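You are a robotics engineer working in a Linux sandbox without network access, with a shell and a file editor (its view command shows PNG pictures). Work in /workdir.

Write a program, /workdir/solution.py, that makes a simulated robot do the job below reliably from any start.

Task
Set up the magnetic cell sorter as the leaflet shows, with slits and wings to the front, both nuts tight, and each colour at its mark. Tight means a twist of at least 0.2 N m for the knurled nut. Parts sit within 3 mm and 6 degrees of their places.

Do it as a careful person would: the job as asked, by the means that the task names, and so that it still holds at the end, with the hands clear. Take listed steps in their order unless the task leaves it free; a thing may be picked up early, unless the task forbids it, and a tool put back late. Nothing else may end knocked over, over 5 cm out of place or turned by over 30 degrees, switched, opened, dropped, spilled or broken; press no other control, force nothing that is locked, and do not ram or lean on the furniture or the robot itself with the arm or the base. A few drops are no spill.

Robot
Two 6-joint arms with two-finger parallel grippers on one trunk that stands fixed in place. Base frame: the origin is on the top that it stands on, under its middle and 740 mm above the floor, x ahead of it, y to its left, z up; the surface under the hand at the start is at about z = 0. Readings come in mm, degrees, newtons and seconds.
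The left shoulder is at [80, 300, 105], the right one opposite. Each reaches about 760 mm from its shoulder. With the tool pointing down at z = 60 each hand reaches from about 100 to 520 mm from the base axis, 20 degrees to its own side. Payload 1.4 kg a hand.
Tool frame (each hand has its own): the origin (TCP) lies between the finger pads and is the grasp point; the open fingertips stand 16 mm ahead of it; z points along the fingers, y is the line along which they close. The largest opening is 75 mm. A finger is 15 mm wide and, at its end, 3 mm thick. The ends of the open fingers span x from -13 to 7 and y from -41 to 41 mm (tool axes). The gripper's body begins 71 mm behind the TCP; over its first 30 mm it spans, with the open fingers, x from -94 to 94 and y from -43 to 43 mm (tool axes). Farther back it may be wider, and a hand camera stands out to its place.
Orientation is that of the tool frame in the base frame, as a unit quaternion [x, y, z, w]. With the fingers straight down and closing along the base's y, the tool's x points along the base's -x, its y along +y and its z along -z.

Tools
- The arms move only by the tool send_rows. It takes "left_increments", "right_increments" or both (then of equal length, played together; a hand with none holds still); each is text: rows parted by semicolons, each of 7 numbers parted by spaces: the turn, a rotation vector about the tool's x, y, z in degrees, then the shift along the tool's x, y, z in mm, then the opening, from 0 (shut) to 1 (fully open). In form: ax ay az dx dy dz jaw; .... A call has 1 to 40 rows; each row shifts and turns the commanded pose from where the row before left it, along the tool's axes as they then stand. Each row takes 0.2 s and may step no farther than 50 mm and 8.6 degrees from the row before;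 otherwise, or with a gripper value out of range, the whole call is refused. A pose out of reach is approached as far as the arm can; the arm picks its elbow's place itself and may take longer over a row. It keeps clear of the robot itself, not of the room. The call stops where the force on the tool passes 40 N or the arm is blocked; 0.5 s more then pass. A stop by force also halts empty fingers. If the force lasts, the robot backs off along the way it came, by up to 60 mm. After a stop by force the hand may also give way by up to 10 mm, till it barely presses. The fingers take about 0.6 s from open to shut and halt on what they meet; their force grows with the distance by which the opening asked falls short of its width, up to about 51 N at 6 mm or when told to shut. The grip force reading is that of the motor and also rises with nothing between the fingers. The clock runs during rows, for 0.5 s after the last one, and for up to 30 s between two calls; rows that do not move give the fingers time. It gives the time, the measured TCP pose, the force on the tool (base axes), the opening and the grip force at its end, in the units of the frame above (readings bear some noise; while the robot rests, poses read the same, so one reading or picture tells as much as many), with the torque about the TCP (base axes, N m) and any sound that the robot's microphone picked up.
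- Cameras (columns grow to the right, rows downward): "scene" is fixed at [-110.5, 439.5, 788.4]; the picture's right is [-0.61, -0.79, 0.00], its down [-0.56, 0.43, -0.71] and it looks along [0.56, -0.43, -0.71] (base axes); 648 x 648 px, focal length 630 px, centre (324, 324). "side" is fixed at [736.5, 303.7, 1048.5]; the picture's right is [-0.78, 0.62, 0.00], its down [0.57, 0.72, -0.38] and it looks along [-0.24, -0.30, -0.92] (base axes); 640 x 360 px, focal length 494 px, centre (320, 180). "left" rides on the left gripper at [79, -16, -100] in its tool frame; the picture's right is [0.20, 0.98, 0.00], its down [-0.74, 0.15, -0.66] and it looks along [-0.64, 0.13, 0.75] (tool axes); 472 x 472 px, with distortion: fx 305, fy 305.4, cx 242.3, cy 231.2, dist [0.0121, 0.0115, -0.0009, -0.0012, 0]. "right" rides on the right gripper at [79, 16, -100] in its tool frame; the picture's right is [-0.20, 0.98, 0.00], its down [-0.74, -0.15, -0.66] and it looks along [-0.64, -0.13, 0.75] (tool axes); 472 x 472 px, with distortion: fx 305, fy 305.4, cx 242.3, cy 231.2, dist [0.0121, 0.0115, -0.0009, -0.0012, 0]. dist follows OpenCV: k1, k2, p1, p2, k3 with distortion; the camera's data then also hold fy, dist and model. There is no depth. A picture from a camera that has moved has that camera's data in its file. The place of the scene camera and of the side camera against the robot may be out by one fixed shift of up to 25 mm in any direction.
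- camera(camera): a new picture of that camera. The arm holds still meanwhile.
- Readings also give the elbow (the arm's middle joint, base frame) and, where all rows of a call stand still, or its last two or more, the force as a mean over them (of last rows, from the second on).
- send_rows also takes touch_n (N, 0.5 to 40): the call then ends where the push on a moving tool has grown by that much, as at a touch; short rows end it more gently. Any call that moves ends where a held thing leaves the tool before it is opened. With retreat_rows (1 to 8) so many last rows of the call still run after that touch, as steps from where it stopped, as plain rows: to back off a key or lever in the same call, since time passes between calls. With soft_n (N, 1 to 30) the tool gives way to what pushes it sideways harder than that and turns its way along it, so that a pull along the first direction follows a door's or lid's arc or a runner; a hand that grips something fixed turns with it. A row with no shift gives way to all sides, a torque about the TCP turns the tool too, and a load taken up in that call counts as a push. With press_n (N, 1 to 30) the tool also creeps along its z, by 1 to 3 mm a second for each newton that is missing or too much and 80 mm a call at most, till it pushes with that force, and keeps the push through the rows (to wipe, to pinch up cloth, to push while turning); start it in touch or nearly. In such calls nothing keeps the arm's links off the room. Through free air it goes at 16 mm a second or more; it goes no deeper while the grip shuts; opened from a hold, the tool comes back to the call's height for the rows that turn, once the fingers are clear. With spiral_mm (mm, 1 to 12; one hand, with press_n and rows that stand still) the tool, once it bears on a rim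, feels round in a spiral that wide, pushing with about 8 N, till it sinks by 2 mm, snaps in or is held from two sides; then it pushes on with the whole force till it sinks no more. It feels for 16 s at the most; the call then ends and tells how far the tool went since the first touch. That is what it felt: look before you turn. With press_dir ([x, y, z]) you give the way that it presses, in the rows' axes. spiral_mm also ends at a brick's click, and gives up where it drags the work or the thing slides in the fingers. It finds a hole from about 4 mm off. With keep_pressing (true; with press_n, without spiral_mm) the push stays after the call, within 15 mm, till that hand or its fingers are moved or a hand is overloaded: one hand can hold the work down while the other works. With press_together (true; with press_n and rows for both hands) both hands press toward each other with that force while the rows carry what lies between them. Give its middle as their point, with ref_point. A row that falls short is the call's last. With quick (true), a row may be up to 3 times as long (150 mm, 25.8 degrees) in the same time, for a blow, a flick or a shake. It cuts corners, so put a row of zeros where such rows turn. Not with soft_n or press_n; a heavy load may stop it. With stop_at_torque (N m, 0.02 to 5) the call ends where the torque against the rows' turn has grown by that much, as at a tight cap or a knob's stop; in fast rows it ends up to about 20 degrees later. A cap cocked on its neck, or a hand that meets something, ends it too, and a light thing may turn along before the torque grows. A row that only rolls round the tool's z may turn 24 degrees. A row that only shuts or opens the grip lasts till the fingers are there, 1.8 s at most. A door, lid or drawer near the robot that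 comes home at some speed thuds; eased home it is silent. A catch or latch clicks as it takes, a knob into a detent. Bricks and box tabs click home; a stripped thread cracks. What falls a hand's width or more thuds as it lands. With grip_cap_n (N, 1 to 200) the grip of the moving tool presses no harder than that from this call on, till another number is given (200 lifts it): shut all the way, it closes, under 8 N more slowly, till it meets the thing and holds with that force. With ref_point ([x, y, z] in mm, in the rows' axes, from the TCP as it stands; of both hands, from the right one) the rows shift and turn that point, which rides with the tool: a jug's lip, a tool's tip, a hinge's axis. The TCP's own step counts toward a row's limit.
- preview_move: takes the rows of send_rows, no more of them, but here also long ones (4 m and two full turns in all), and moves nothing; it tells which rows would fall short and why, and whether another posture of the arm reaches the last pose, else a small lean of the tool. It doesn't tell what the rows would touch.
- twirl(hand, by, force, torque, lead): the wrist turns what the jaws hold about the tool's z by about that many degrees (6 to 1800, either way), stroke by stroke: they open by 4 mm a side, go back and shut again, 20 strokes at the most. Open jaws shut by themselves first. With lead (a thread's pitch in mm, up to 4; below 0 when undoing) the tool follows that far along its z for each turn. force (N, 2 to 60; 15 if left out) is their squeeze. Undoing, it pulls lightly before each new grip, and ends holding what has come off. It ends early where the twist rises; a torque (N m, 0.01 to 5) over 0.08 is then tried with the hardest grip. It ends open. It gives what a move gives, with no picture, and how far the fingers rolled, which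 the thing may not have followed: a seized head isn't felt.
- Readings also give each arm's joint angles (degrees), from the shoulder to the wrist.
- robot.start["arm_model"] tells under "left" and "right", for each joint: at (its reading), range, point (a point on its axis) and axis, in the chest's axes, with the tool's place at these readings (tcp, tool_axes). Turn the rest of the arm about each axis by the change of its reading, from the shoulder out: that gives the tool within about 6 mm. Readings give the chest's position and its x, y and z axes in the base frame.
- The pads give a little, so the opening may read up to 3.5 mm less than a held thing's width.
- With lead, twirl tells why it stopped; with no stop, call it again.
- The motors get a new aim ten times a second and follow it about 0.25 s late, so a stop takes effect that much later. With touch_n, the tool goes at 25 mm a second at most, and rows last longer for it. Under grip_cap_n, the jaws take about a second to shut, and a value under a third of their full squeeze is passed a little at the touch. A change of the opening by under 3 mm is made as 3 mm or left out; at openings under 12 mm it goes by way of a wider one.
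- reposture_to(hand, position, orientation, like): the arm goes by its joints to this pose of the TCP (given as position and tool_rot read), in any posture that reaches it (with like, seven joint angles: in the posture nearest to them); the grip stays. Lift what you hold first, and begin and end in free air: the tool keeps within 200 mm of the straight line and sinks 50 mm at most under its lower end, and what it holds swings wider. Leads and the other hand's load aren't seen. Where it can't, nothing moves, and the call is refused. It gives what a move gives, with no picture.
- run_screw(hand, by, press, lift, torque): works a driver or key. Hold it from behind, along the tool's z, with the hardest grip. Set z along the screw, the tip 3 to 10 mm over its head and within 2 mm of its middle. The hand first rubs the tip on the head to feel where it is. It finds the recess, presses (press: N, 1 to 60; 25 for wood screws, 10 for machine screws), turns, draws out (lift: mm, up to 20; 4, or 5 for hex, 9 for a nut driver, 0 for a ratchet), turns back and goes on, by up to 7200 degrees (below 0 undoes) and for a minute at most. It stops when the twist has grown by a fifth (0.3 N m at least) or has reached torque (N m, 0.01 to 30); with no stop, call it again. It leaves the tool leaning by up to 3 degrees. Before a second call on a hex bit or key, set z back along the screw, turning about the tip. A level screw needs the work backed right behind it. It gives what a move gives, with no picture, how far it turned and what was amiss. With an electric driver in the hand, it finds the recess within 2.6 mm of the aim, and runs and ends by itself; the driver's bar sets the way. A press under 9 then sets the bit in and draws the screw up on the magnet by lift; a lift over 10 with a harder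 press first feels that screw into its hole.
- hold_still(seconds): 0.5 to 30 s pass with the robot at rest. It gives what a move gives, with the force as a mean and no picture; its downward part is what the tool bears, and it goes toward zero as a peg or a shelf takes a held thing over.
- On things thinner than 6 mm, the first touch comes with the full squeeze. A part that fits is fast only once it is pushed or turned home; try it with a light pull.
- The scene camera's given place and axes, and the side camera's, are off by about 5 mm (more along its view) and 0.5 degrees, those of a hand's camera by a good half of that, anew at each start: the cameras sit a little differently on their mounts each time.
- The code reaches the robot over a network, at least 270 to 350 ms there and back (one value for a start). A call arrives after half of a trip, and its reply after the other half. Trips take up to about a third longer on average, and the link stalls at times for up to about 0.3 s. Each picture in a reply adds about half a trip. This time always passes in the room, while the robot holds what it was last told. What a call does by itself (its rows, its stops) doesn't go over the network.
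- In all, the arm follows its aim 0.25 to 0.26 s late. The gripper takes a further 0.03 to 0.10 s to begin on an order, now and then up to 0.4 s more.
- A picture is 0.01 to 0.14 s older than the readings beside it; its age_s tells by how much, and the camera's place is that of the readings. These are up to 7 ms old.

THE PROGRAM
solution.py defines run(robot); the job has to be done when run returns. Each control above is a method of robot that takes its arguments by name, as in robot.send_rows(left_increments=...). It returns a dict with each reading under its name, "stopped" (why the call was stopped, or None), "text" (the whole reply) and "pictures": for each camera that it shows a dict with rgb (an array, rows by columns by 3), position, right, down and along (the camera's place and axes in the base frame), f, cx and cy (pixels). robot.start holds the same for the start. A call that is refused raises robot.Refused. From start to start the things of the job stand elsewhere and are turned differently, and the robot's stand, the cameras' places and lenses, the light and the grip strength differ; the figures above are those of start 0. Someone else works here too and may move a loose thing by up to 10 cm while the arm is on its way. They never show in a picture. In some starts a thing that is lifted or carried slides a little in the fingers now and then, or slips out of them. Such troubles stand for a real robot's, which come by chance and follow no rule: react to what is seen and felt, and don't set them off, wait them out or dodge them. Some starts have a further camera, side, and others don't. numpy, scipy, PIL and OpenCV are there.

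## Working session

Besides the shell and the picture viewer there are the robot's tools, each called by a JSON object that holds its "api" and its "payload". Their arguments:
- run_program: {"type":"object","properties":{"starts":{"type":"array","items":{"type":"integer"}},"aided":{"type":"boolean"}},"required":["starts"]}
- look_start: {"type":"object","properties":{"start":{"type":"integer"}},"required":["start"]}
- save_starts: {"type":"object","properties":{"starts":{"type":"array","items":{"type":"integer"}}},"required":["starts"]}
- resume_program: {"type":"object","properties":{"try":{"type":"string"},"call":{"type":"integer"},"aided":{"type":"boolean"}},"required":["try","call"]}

Start 0 reads:
time_s: 0.0
left_position: [396.9, 295.2, 120.8]
left_tool_rot: [-0.001, 1.0, -0.004, -0.006]
left_wrist_force: [-0.2, -0.9, 0.4]
left_torque: [0.01, 0.0, -0.02]
left_gripper_width: 75.0
left_grip_force: 0.1
left_joint angles: [0.5, 25.1, 0.0, 74.9, 80.7, 89.5, 0.6]
left_elbow: [192.0, 299.1, 344.1]
right_position: [393.7, -295.0, 126.0]
right_tool_rot: [0.002, 1.0, 0.005, -0.014]
right_wrist_force: [0.3, -0.2, -0.1]
right_torque: [0.03, 0.01, -0.01]
right_gripper_width: 75.0
right_grip_force: 0.1
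right_joint angles: [0.4, 25.3, 0.0, 73.6, 82.7, 89.3, 0.6]
right_elbow: [193.1, -299.2, 344.2]
chest position: [0.0, 0.0, 105.1]
chest axes: [[1.0, 0.0, 0.0], [0.0, 1.0, 0.0], [0.0, 0.0, 1.0]]
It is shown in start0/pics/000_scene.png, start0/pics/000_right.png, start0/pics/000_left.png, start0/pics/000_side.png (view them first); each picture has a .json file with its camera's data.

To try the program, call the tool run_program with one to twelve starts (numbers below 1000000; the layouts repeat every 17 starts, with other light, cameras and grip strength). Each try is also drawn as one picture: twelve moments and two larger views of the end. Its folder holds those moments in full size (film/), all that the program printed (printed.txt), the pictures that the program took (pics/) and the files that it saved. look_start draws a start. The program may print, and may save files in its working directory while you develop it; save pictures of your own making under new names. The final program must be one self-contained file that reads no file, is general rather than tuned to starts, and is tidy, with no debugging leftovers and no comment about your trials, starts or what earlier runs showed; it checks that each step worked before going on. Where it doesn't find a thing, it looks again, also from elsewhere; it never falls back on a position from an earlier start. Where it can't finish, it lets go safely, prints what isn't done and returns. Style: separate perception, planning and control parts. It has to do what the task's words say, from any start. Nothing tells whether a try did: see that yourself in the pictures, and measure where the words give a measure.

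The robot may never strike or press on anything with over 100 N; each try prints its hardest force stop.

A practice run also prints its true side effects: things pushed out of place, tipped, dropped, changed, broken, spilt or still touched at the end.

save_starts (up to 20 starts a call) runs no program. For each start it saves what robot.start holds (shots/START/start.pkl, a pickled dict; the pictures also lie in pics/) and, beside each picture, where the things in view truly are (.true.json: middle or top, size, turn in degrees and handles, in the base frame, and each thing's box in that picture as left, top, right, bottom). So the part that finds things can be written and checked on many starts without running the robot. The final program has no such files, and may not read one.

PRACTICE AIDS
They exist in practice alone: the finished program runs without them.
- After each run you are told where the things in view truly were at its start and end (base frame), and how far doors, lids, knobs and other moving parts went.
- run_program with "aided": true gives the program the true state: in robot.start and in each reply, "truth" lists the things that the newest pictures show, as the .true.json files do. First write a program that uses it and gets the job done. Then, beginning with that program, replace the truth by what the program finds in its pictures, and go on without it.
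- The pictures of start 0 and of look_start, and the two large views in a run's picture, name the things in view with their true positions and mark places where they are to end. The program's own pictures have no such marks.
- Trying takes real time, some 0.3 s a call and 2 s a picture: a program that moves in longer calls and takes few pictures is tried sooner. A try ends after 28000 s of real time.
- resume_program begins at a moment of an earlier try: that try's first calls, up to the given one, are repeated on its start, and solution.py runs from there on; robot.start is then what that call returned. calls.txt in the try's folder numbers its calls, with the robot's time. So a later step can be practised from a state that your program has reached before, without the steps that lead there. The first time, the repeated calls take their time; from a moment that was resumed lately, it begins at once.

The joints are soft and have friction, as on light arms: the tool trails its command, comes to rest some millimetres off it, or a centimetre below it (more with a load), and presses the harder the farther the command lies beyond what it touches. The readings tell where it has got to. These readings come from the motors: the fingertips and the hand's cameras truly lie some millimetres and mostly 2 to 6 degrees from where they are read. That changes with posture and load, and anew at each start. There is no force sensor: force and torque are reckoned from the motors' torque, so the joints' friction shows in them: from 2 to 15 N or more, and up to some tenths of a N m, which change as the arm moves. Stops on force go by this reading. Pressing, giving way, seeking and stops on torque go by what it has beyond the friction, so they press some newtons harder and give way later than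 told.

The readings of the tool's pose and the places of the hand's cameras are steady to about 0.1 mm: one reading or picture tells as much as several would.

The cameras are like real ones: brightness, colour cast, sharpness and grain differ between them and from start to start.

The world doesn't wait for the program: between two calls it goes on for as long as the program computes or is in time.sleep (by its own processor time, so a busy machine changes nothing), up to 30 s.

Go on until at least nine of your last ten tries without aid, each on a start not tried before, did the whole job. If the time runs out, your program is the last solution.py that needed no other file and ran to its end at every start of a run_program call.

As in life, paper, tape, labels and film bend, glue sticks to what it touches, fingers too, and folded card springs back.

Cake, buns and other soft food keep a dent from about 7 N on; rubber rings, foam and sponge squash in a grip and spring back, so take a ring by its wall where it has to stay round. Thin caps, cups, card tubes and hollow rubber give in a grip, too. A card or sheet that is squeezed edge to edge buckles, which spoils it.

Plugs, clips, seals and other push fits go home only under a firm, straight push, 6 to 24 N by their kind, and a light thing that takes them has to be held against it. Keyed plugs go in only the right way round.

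```bash
cd /workdir; ls -laR . | head -50; cat start0/pics/*.json; nproc; free -g; python3 -c "import cv2, scipy, numpy; print(cv2.__version__, scipy.__version__, numpy.__version__)"
```

```text
.:
total 16
drwxr-xr-x  4 agent agent 4096 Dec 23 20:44 .
drwxr-xr-x 22 root  root  4096 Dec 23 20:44 ..
drwxr-xr-x  2 agent agent 4096 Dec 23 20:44 pics
drwxr-xr-x  3 agent agent 4096 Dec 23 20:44 start0

./pics:
total 8
drwxr-xr-x 2 agent agent 4096 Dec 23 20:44 .
drwxr-xr-x 4 agent agent 4096 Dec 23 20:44 ..

./start0:
total 12
drwxr-xr-x 3 agent agent 4096 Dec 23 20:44 .
drwxr-xr-x 4 agent agent 4096 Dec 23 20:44 ..
drwxr-xr-x 2 agent agent 4096 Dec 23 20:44 pics

./start0/pics:
total 1536
drwxr-xr-x 2 agent agent   4096 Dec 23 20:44 .
drwxr-xr-x 3 agent agent   4096 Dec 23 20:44 ..
-rw-r--r-- 1 agent agent    275 Jan  1  1970 000_left.json
-rw-r--r-- 1 agent agent 316831 Jan  1  1970 000_left.png
-rw-r--r-- 1 agent agent    275 Jan  1  1970 000_right.json
-rw-r--r-- 1 agent agent 203710 Jan  1  1970 000_right.png
-rw-r--r-- 1 agent agent    197 Jan  1  1970 000_scene.json
-rw-r--r-- 1 agent agent 674364 Jan  1  1970 000_scene.png
-rw-r--r-- 1 agent agent    194 Jan  1  1970 000_side.json
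-rw-r--r-- 1 agent agent 345185 Jan  1  1970 000_side.png
{"position": [319.3, 278.7, 222.1], "right": [-0.2051, 0.9787, -0.0064], "down": [0.7467, 0.1607, 0.6456], "along": [0.6328, 0.1278, -0.7637], "f": 305.0, "cx": 242.3, "cy": 231.2, "fy": 305.4, "dist": [0.0121, 0.0115, -0.0009, -0.0012, 0], "model": "radial", "age_s": 0.045}{"position": [318.4, -278.8, 228.3], "right": [0.2057, 0.9786, 0.0051], "down": [0.756, -0.1622, 0.6341], "along": [0.6214, -0.1266, -0.7732], "f": 305.0, "cx": 242.3, "cy": 231.2, "fy": 305.4, "dist": [0.0121, 0.0115, -0.0009, -0.0012, 0], "model": "radial", "age_s": 0.031}{"position": [-110.5, 439.5, 788.4], "right": [-0.6106, -0.7919, 0.0], "down": [-0.5586, 0.4307, -0.7088], "along": [0.5613, -0.4328, -0.7054], "f": 629.8, "cx": 324.0, "cy": 324.0, "age_s": 0.065}{"position": [736.5, 303.7, 1048.5], "right": [-0.7822, 0.623, 0.0], "down": [0.575, 0.7219, -0.3849], "along": [-0.2398, -0.3011, -0.9229], "f": 494.5, "cx": 320.0, "cy": 180.0, "age_s": 0.112}2
               total        used        free      shared  buff/cache   available
Mem:               3           0           3           0           0           3
Swap:              0           0           0
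4.12.0 1.16.1 2.3.5
```

View /workdir/start0/pics/000_scene.png

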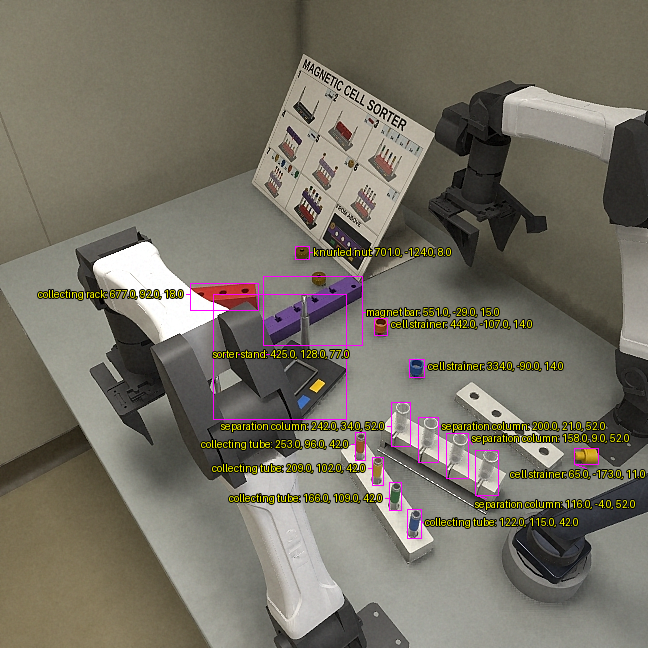

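View /workdir/start0/pics/000_right.png

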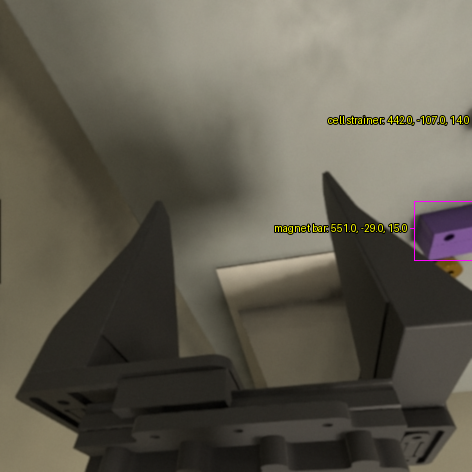

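View /workdir/start0/pics/000_left.png

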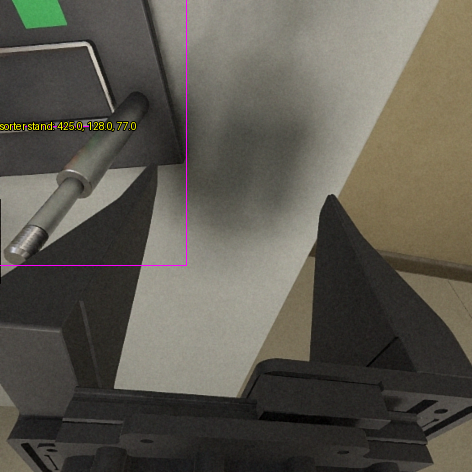

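View /workdir/start0/pics/000_side.png

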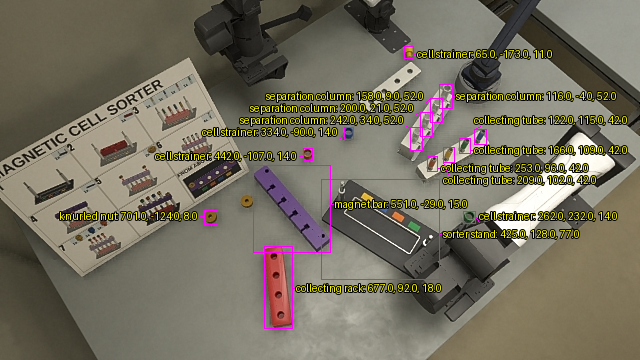

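{"api": "save_starts", "payload": {"starts": [0,1,2,3,4,5,6,7,8,9,10,11,12,13,14,15,16]}}

```text
shots/0: start.pkl, pics/000_scene.true.json, pics/000_right.true.json, pics/000_left.true.json, pics/000_side.true.json
shots/1: start.pkl, pics/000_scene.true.json, pics/000_right.true.json, pics/000_left.true.json, pics/000_side.true.json
shots/2: start.pkl, pics/000_scene.true.json, pics/000_right.true.json, pics/000_left.true.json, pics/000_side.true.json
shots/3: start.pkl, pics/000_scene.true.json, pics/000_right.true.json, pics/000_left.true.json, pics/000_side.true.json
shots/4: start.pkl, pics/000_scene.true.json, pics/000_right.true.json, pics/000_left.true.json, pics/000_side.true.json
shots/5: start.pkl, pics/000_scene.true.json, pics/000_right.true.json, pics/000_left.true.json, pics/000_side.true.json
shots/6: start.pkl, pics/000_scene.true.json, pics/000_right.true.json, pics/000_left.true.json, pics/000_side.true.json
shots/7: start.pkl, pics/000_scene.true.json, pics/000_right.true.json, pics/000_left.true.json, pics/000_side.true.json
shots/8: start.pkl, pics/000_scene.true.json, pics/000_right.true.json, pics/000_left.true.json, pics/000_side.true.json
shots/9: start.pkl, pics/000_scene.true.json, pics/000_right.true.json, pics/000_left.true.json, pics/000_side.true.json
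shots/10: start.pkl, pics/000_scene.true.json, pics/000_right.true.json, pics/000_left.true.json, pics/000_side.true.json
shots/11: start.pkl, pics/000_scene.true.json, pics/000_right.true.json, pics/000_left.true.json, pics/000_side.true.json
shots/12: start.pkl, pics/000_scene.true.json, pics/000_right.true.json, pics/000_left.true.json, pics/000_side.true.json
shots/13: start.pkl, pics/000_scene.true.json, pics/000_right.true.json, pics/000_left.true.json, pics/000_side.true.json
shots/14: start.pkl, pics/000_scene.true.json, pics/000_right.true.json, pics/000_left.true.json, pics/000_side.true.json
shots/15: start.pkl, pics/000_scene.true.json, pics/000_right.true.json, pics/000_left.true.json, pics/000_side.true.json
shots/16: start.pkl, pics/000_scene.true.json, pics/000_right.true.json, pics/000_left.true.json, pics/000_side.true.json
```

```bash
cd /workdir; ls -la shots/0 shots/0/pics; cat shots/0/pics/000_scene.true.json; echo; cat shots/0/pics/000_side.true.json; python3 -c "
import pickle
d=pickle.load(open('shots/0/start.pkl','rb'))
for k,v in d.items():
    if k=='pictures':
        for c,p in v.items(): print(c,{a:(b.shape if a=='rgb' else b) for a,b in p.items()})
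    else: print(repr(k),':',v)
"
```

```text
shots/0:
total 3228
drwxr-xr-x  3 agent agent    4096 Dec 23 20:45 .
drwxr-xr-x 19 agent agent    4096 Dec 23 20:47 ..
drwxr-xr-x  2 agent agent    4096 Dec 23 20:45 pics
-rw-r--r--  1 agent agent 3292878 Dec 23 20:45 start.pkl

shots/0/pics:
total 1572
drwxr-xr-x 2 agent agent   4096 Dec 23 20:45 .
drwxr-xr-x 3 agent agent   4096 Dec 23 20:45 ..
-rw-r--r-- 1 agent agent    275 Jan  1  1970 000_left.json
-rw-r--r-- 1 agent agent 341236 Jan  1  1970 000_left.png
-rw-r--r-- 1 agent agent   2308 Jan  1  1970 000_left.true.json
-rw-r--r-- 1 agent agent    275 Jan  1  1970 000_right.json
-rw-r--r-- 1 agent agent 214622 Jan  1  1970 000_right.png
-rw-r--r-- 1 agent agent   2338 Jan  1  1970 000_right.true.json
-rw-r--r-- 1 agent agent    197 Jan  1  1970 000_scene.json
-rw-r--r-- 1 agent agent 675671 Jan  1  1970 000_scene.png
-rw-r--r-- 1 agent agent   2715 Jan  1  1970 000_scene.true.json
-rw-r--r-- 1 agent agent    194 Jan  1  1970 000_side.json
-rw-r--r-- 1 agent agent 329963 Jan  1  1970 000_side.png
-rw-r--r-- 1 agent agent   2740 Jan  1  1970 000_side.true.json
{"time_s": 0.0, "things": [{"name": "sorter stand", "centre": [425.0, 128.0, 77.0], "size": [236.0, 115.0, 154.0], "yaw": -73.0, "tilt": 0, "foot_top_z": [0.0, 154.0], "box": [213, 294, 346, 419]}, {"name": "collecting rack", "centre": [677.0, 92.0, 18.0], "size": [158.0, 38.0, 36.0], "yaw": -120.0, "tilt": 0, "foot_top_z": [0.0, 36.0], "box": [190, 283, 258, 310]}, {"name": "magnet bar", "centre": [551.0, -29.0, 15.0], "size": [224.0, 36.0, 30.0], "yaw": 91.0, "tilt": 0, "foot_top_z": [0.0, 30.0], "box": [263, 276, 362, 345]}, {"name": "collecting tube", "centre": [166.0, 109.0, 42.0], "size": [12.0, 12.0, 75.0], "yaw": 172.0, "tilt": 0, "foot_top_z": [4.0, 79.0], "box":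 [389, 482, 401, 510]}, {"name": "separation column", "centre": [242.0, 34.0, 52.0], "size": [17.0, 27.0, 93.0], "yaw": -163.0, "tilt": 0, "foot_top_z": [5.0, 98.0], "box": [391, 402, 410, 446]}, {"name": "cell strainer", "centre": [262.0, 232.0, 14.0], "size": [22.0, 22.0, 28.0], "yaw": -66.0, "tilt": 0, "foot_top_z": [0.0, 28.0]}, {"name": "collecting tube", "centre": [253.0, 96.0, 42.0], "size": [12.0, 12.0, 75.0], "yaw": 172.0, "tilt": 0, "foot_top_z": [4.0, 79.0], "box": [355, 432, 365, 460]}, {"name": "separation column", "centre": [200.0, 21.0, 52.0], "size": [17.0, 27.0, 93.0], "yaw": -163.0, "tilt": 0, "foot_top_z": [5.0, 98.0], "box": [418, 417, 438, 462]}, {"name": "cell strainer", "centre": [442.0, -107.0, 14.0], "size": [22.0, 22.0, 28.0], "yaw": -176.0, "tilt": 0, "foot_top_z": [0.0, 28.0], "box": [374, 318, 387, 335]}, {"name": "collecting tube", "centre": [122.0, 115.0, 42.0], "size": [12.0, 12.0, 75.0], "yaw": 172.0, "tilt": 0, "foot_top_z": [4.0, 79.0], "box": [407, 509, 421, 538]}, {"name": "separation column", "centre": [158.0, 9.0, 52.0], "size": [17.0, 27.0, 93.0], "yaw": -163.0, "tilt": 0, "foot_top_z": [5.0, 98.0], "box": [446, 433, 468, 478]}, {"name": "cell strainer", "centre": [334.0, -90.0, 14.0], "size": [22.0, 22.0, 28.0], "yaw": -155.0, "tilt": 0, "foot_top_z": [0.0, 28.0], "box": [409, 359, 424, 377]}, {"name": "collecting tube", "centre": [209.0, 102.0, 42.0], "size": [12.0, 12.0, 75.0], "yaw": 172.0, "tilt": 0, "foot_top_z": [4.0, 79.0], "box": [372, 457, 383, 485]}, {"name": "separation column", "centre": [116.0, -4.0, 52.0], "size": [17.0, 27.0, 93.0], "yaw": -163.0, "tilt": 0, "foot_top_z": [5.0, 98.0], "box": [475, 450, 498, 495]}, {"name": "cell strainer", "centre": [65.0, -173.0, 11.0], "size": [22.0, 22.0, 28.0], "yaw": 142.0, "tilt":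 90, "foot_top_z": [-4.0, 25.0], "box": [574, 448, 598, 464]}, {"name": "knurled nut", "centre": [701.0, -124.0, 8.0], "size": [27.0, 27.0, 16.0], "yaw": -166.0, "tilt": 0, "foot_top_z": [0.0, 16.0], "box": [295, 246, 309, 259]}]}
{"time_s": 0.0, "things": [{"name": "sorter stand", "centre": [425.0, 128.0, 77.0], "size": [236.0, 115.0, 154.0], "yaw": -73.0, "tilt": 0, "foot_top_z": [0.0, 154.0], "box": [321, 179, 439, 279]}, {"name": "collecting rack", "centre": [677.0, 92.0, 18.0], "size": [158.0, 38.0, 36.0], "yaw": -120.0, "tilt": 0, "foot_top_z": [0.0, 36.0], "box": [264, 246, 292, 328]}, {"name": "magnet bar", "centre": [551.0, -29.0, 15.0], "size": [224.0, 36.0, 30.0], "yaw": 91.0, "tilt": 0, "foot_top_z": [0.0, 30.0], "box": [253, 165, 330, 252]}, {"name": "collecting tube", "centre": [166.0, 109.0, 42.0], "size": [12.0, 12.0, 75.0], "yaw": 172.0, "tilt": 0, "foot_top_z": [4.0, 79.0], "box": [459, 138, 470, 153]}, {"name": "separation column", "centre": [242.0, 34.0, 52.0], "size": [17.0, 27.0, 93.0], "yaw": -163.0, "tilt": 0, "foot_top_z": [5.0, 98.0], "box": [410, 127, 422, 150]}, {"name": "cell strainer", "centre": [262.0, 232.0, 14.0], "size": [22.0, 22.0, 28.0], "yaw": -66.0, "tilt": 0, "foot_top_z": [0.0, 28.0], "box": [463, 211, 475, 223]}, {"name": "collecting tube", "centre": [253.0, 96.0, 42.0], "size": [12.0, 12.0, 75.0], "yaw": 172.0, "tilt": 0, "foot_top_z": [4.0, 79.0], "box": [427, 156, 437, 171]}, {"name": "separation column", "centre": [200.0, 21.0, 52.0], "size": [17.0, 27.0, 93.0], "yaw": -163.0, "tilt": 0, "foot_top_z": [5.0, 98.0], "box": [420, 112, 432, 136]}, {"name": "cell strainer", "centre": [442.0, -107.0, 14.0], "size": [22.0, 22.0, 28.0], "yaw": -176.0, "tilt": 0, "foot_top_z": [0.0, 28.0], "box": [303, 148, 312, 160]}, {"name": "collecting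 tube", "centre": [122.0, 115.0, 42.0], "size": [12.0, 12.0, 75.0], "yaw": 172.0, "tilt": 0, "foot_top_z": [4.0, 79.0], "box": [474, 129, 486, 144]}, {"name": "separation column", "centre": [158.0, 9.0, 52.0], "size": [17.0, 27.0, 93.0], "yaw": -163.0, "tilt": 0, "foot_top_z": [5.0, 98.0], "box": [430, 98, 442, 122]}, {"name": "cell strainer", "centre": [334.0, -90.0, 14.0], "size": [22.0, 22.0, 28.0], "yaw": -155.0, "tilt": 0, "foot_top_z": [0.0, 28.0], "box": [344, 127, 353, 139]}, {"name": "collecting tube", "centre": [209.0, 102.0, 42.0], "size": [12.0, 12.0, 75.0], "yaw": 172.0, "tilt": 0, "foot_top_z": [4.0, 79.0], "box": [443, 147, 454, 162]}, {"name": "separation column", "centre": [116.0, -4.0, 52.0], "size": [17.0, 27.0, 93.0], "yaw": -163.0, "tilt": 0, "foot_top_z": [5.0, 98.0], "box": [439, 84, 452, 108]}, {"name": "cell strainer", "centre": [65.0, -173.0, 11.0], "size": [22.0, 22.0, 28.0], "yaw": 142.0, "tilt": 90, "foot_top_z": [-4.0, 25.0], "box": [404, 46, 413, 58]}, {"name": "knurled nut", "centre": [701.0, -124.0, 8.0], "size": [27.0, 27.0, 16.0], "yaw": -166.0, "tilt": 0, "foot_top_z": [0.0, 16.0], "box": [204, 210, 217, 224]}]}'stopped' : None
'text' : time_s: 0.0
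left_position: [396.9, 295.2, 120.8]
left_tool_rot: [-0.001, 1.0, -0.004, -0.006]
left_wrist_force: [-0.2, -0.9, 0.4]
left_torque: [0.01, 0.0, -0.02]
left_gripper_width: 75.0
left_grip_force: 0.1
left_joint angles: [0.5, 25.1, 0.0, 74.9, 80.7, 89.5, 0.6]
left_elbow: [192.0, 299.1, 344.1]
right_position: [393.7, -295.0, 126.0]
right_tool_rot: [0.002, 1.0, 0.005, -0.014]
right_wrist_force: [0.3, -0.2, -0.1]
right_torque: [0.03, 0.01, -0.01]
right_gripper_width: 75.0
right_grip_force: 0.1
right_joint angles: [0.4, 25.3, 0.0, 73.6, 82.7, 89.3, 0.6]
right_elbow: [193.1, -299.2, 344.2]
chest position: [0.0, 0.0, 105.1]
chest axes: [[1.0, 0.0, 0.0], [0.0, 1.0, 0.0], [0.0, 0.0, 1.0]]
'time_s' : 0.0
'left_position' : [396.9, 295.2, 120.8]
'left_tool_rot' : [-0.001, 1.0, -0.004, -0.006]
'left_wrist_force' : [-0.2, -0.9, 0.4]
'left_torque' : [0.01, 0.0, -0.02]
'left_gripper_width' : 75.0
'left_grip_force' : 0.1
'left_joint angles' : [0.5, 25.1, 0.0, 74.9, 80.7, 89.5, 0.6]
'left_elbow' : [192.0, 299.1, 344.1]
'right_position' : [393.7, -295.0, 126.0]
'right_tool_rot' : [0.002, 1.0, 0.005, -0.014]
'right_wrist_force' : [0.3, -0.2, -0.1]
'right_torque' : [0.03, 0.01, -0.01]
'right_gripper_width' : 75.0
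'right_grip_force' : 0.1
'right_joint angles' : [0.4, 25.3, 0.0, 73.6, 82.7, 89.3, 0.6]
'right_elbow' : [193.1, -299.2, 344.2]
'chest position' : [0.0, 0.0, 105.1]
'chest axes' : [[1.0, 0.0, 0.0], [0.0, 1.0, 0.0], [0.0, 0.0, 1.0]]
scene {'position': array([-110.5,  439.5,  788.4]), 'right': array([-0.6106, -0.7919,  0.    ]), 'down': array([-0.5586,  0.4307, -0.7088]), 'along': array([ 0.5613, -0.4328, -0.7054]), 'f': 629.8, 'cx': 324.0, 'cy': 324.0, 'age_s': 0.065, 'rgb': (648, 648, 3)}
right {'position': array([ 318.4, -278.8,  228.3]), 'right': array([0.2057, 0.9786, 0.0051]), 'down': array([ 0.756 , -0.1622,  0.6341]), 'along': array([ 0.6214, -0.1266, -0.7732]), 'f': 305.0, 'cx': 242.3, 'cy': 231.2, 'fy': 305.4, 'dist': array([ 0.0121,  0.0115, -0.0009, -0.0012,  0.    ]), 'model': 'radial', 'age_s': 0.031, 'rgb': (472, 472, 3)}
left {'position': array([319.3, 278.7, 222.1]), 'right': array([-0.2051,  0.9787, -0.0064]), 'down': array([0.7467, 0.1607, 0.6456]), 'along': array([ 0.6328,  0.1278, -0.7637]), 'f': 305.0, 'cx': 242.3, 'cy': 231.2, 'fy': 305.4, 'dist': array([ 0.0121,  0.0115, -0.0009, -0.0012,  0.    ]), 'model': 'radial', 'age_s': 0.045, 'rgb': (472, 472, 3)}
side {'position': array([ 736.5,  303.7, 1048.5]), 'right': array([-0.7822,  0.623 ,  0.    ]), 'down': array([ 0.575 ,  0.7219, -0.3849]), 'along': array([-0.2398, -0.3011, -0.9229]), 'f': 494.5, 'cx': 320.0, 'cy': 180.0, 'age_s': 0.112, 'rgb': (360, 640, 3)}
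'arm_model' : {'left': {'at': [0.48, 25.15, 0.0, 74.87, 80.69, 89.48, 0.58], 'range': [[-148.0, 173.0], [-88.0, 118.0], [0.0, 0.0], [2.0, 175.0], [-88.0, 88.0], [2.0, 178.0], [-118.0, 118.0]], 'point': [[60.0, 300.0, -40.9], [80.0, 299.8, 0.0], [80.0, 299.8, 0.0], [192.2, 298.9, 239.0], [443.9, 296.8, 255.5], [482.5, 296.5, 181.0], [442.5, 296.5, 146.2]], 'axis': [[0.0, 0.0, -1.0], [0.0084, 1.0, 0.0], [0.0, 0.0, 0.0], [0.0084, 1.0, 0.0], [0.0084, 1.0, 0.0], [0.9999, -0.0084, -0.0124], [0.0125, 0.0089, 0.9999]], 'slides': [False, False, False, False, False, False, False], 'tcp': [396.9, 295.2, 15.8], 'tool_axes': [[-0.9999, -0.0018, 0.0125], [-0.0019, 1.0, -0.0089], [-0.0125, -0.0089, -0.9999]]}, 'right': {'at': [0.45, 25.32, 0.0, 73.57, 82.67, 89.34, 0.61], 'range': [[-148.0, 173.0], [-88.0, 118.0], [0.0, 0.0], [2.0, 175.0], [-88.0, 88.0], [2.0, 178.0], [-118.0, 118.0]], 'point': [[60.0, -300.0, -40.9], [80.0, -299.8, 0.0], [80.0, -299.8, 0.0], [192.9, -298.9, 238.7], [444.2, -297.0, 260.1], [481.7, -296.7, 185.1], [441.2, -296.6, 150.8]], 'axis': [[0.0, 0.0, 1.0], [-0.0078, 1.0, 0.0], [0.0, 0.0, 0.0], [-0.0078, 1.0, 0.0], [-0.0078, 1.0, 0.0], [-0.9996, -0.0078, 0.0272], [-0.0273, 0.0114, -0.9996]], 'slides': [False, False, False, False, False, False, False], 'tcp': [393.7, -295.0, 21.1], 'tool_axes': [[-0.9996, 0.0028, 0.0274], [0.0031, 0.9999, 0.0113], [-0.0273, 0.0114, -0.9996]]}}
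```

```bash
cd /workdir; mkdir -p v; python3 -c "
import cv2, numpy as np, glob, os, json
for s in range(17):
    print(s, sorted(os.listdir(f'shots/{s}/pics')))
ims=[cv2.imread(f'shots/{s}/pics/000_scene.png') for s in range(17)]
print([i.shape for i in ims])
im=cv2.imread('shots/0/pics/000_scene.png')
cv2.imwrite('v/a.png',cv2.resize(im[40:300,230:460],None,fx=5,fy=5,interpolation=cv2.INTER_CUBIC))
im=cv2.imread('shots/0/pics/000_side.png')
cv2.imwrite('v/b.png',cv2.resize(im[40:300,0:260],None,fx=5,fy=5,interpolation=cv2.INTER_CUBIC))
"
```

```text
0 ['000_left.json', '000_left.png', '000_left.true.json', '000_right.json', '000_right.png', '000_right.true.json', '000_scene.json', '000_scene.png', '000_scene.true.json', '000_side.json', '000_side.png', '000_side.true.json']
1 ['000_left.json', '000_left.png', '000_left.true.json', '000_right.json', '000_right.png', '000_right.true.json', '000_scene.json', '000_scene.png', '000_scene.true.json', '000_side.json', '000_side.png', '000_side.true.json']
2 ['000_left.json', '000_left.png', '000_left.true.json', '000_right.json', '000_right.png', '000_right.true.json', '000_scene.json', '000_scene.png', '000_scene.true.json', '000_side.json', '000_side.png', '000_side.true.json']
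3 ['000_left.json', '000_left.png', '000_left.true.json', '000_right.json', '000_right.png', '000_right.true.json', '000_scene.json', '000_scene.png', '000_scene.true.json', '000_side.json', '000_side.png', '000_side.true.json']
4 ['000_left.json', '000_left.png', '000_left.true.json', '000_right.json', '000_right.png', '000_right.true.json', '000_scene.json', '000_scene.png', '000_scene.true.json', '000_side.json', '000_side.png', '000_side.true.json']
5 ['000_left.json', '000_left.png', '000_left.true.json', '000_right.json', '000_right.png', '000_right.true.json', '000_scene.json', '000_scene.png', '000_scene.true.json', '000_side.json', '000_side.png', '000_side.true.json']
6 ['000_left.json', '000_left.png', '000_left.true.json', '000_right.json', '000_right.png', '000_right.true.json', '000_scene.json', '000_scene.png', '000_scene.true.json', '000_side.json', '000_side.png', '000_side.true.json']
7 ['000_left.json', '000_left.png', '000_left.true.json', '000_right.json', '000_right.png', '000_right.true.json', '000_scene.json', '000_scene.png', '000_scene.true.json', '000_side.json', '000_side.png', '000_side.true.json']
8 ['000_left.json', '000_left.png', '000_left.true.json', '000_right.json', '000_right.png', '000_right.true.json', '000_scene.json', '000_scene.png', '000_scene.true.json', '000_side.json', '000_side.png', '000_side.true.json']
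9 ['000_left.json', '000_left.png', '000_left.true.json', '000_right.json', '000_right.png', '000_right.true.json', '000_scene.json', '000_scene.png', '000_scene.true.json', '000_side.json', '000_side.png', '000_side.true.json']
10 ['000_left.json', '000_left.png', '000_left.true.json', '000_right.json', '000_right.png', '000_right.true.json', '000_scene.json', '000_scene.png', '000_scene.true.json', '000_side.json', '000_side.png', '000_side.true.json']
11 ['000_left.json', '000_left.png', '000_left.true.json', '000_right.json', '000_right.png', '000_right.true.json', '000_scene.json', '000_scene.png', '000_scene.true.json', '000_side.json', '000_side.png', '000_side.true.json']
12 ['000_left.json', '000_left.png', '000_left.true.json', '000_right.json', '000_right.png', '000_right.true.json', '000_scene.json', '000_scene.png', '000_scene.true.json', '000_side.json', '000_side.png', '000_side.true.json']
13 ['000_left.json', '000_left.png', '000_left.true.json', '000_right.json', '000_right.png', '000_right.true.json', '000_scene.json', '000_scene.png', '000_scene.true.json', '000_side.json', '000_side.png', '000_side.true.json']
14 ['000_left.json', '000_left.png', '000_left.true.json', '000_right.json', '000_right.png', '000_right.true.json', '000_scene.json', '000_scene.png', '000_scene.true.json', '000_side.json', '000_side.png', '000_side.true.json']
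15 ['000_left.json', '000_left.png', '000_left.true.json', '000_right.json', '000_right.png', '000_right.true.json', '000_scene.json', '000_scene.png', '000_scene.true.json', '000_side.json', '000_side.png', '000_side.true.json']
16 ['000_left.json', '000_left.png', '000_left.true.json', '000_right.json', '000_right.png', '000_right.true.json', '000_scene.json', '000_scene.png', '000_scene.true.json', '000_side.json', '000_side.png', '000_side.true.json']
[(648, 648, 3), (648, 648, 3), (648, 648, 3), (648, 648, 3), (648, 648, 3), (648, 648, 3), (648, 648, 3), (648, 648, 3), (648, 648, 3), (648, 648, 3), (648, 648, 3), (648, 648, 3), (648, 648, 3), (648, 648, 3), (648, 648, 3), (648, 648, 3), (648, 648, 3)]
```

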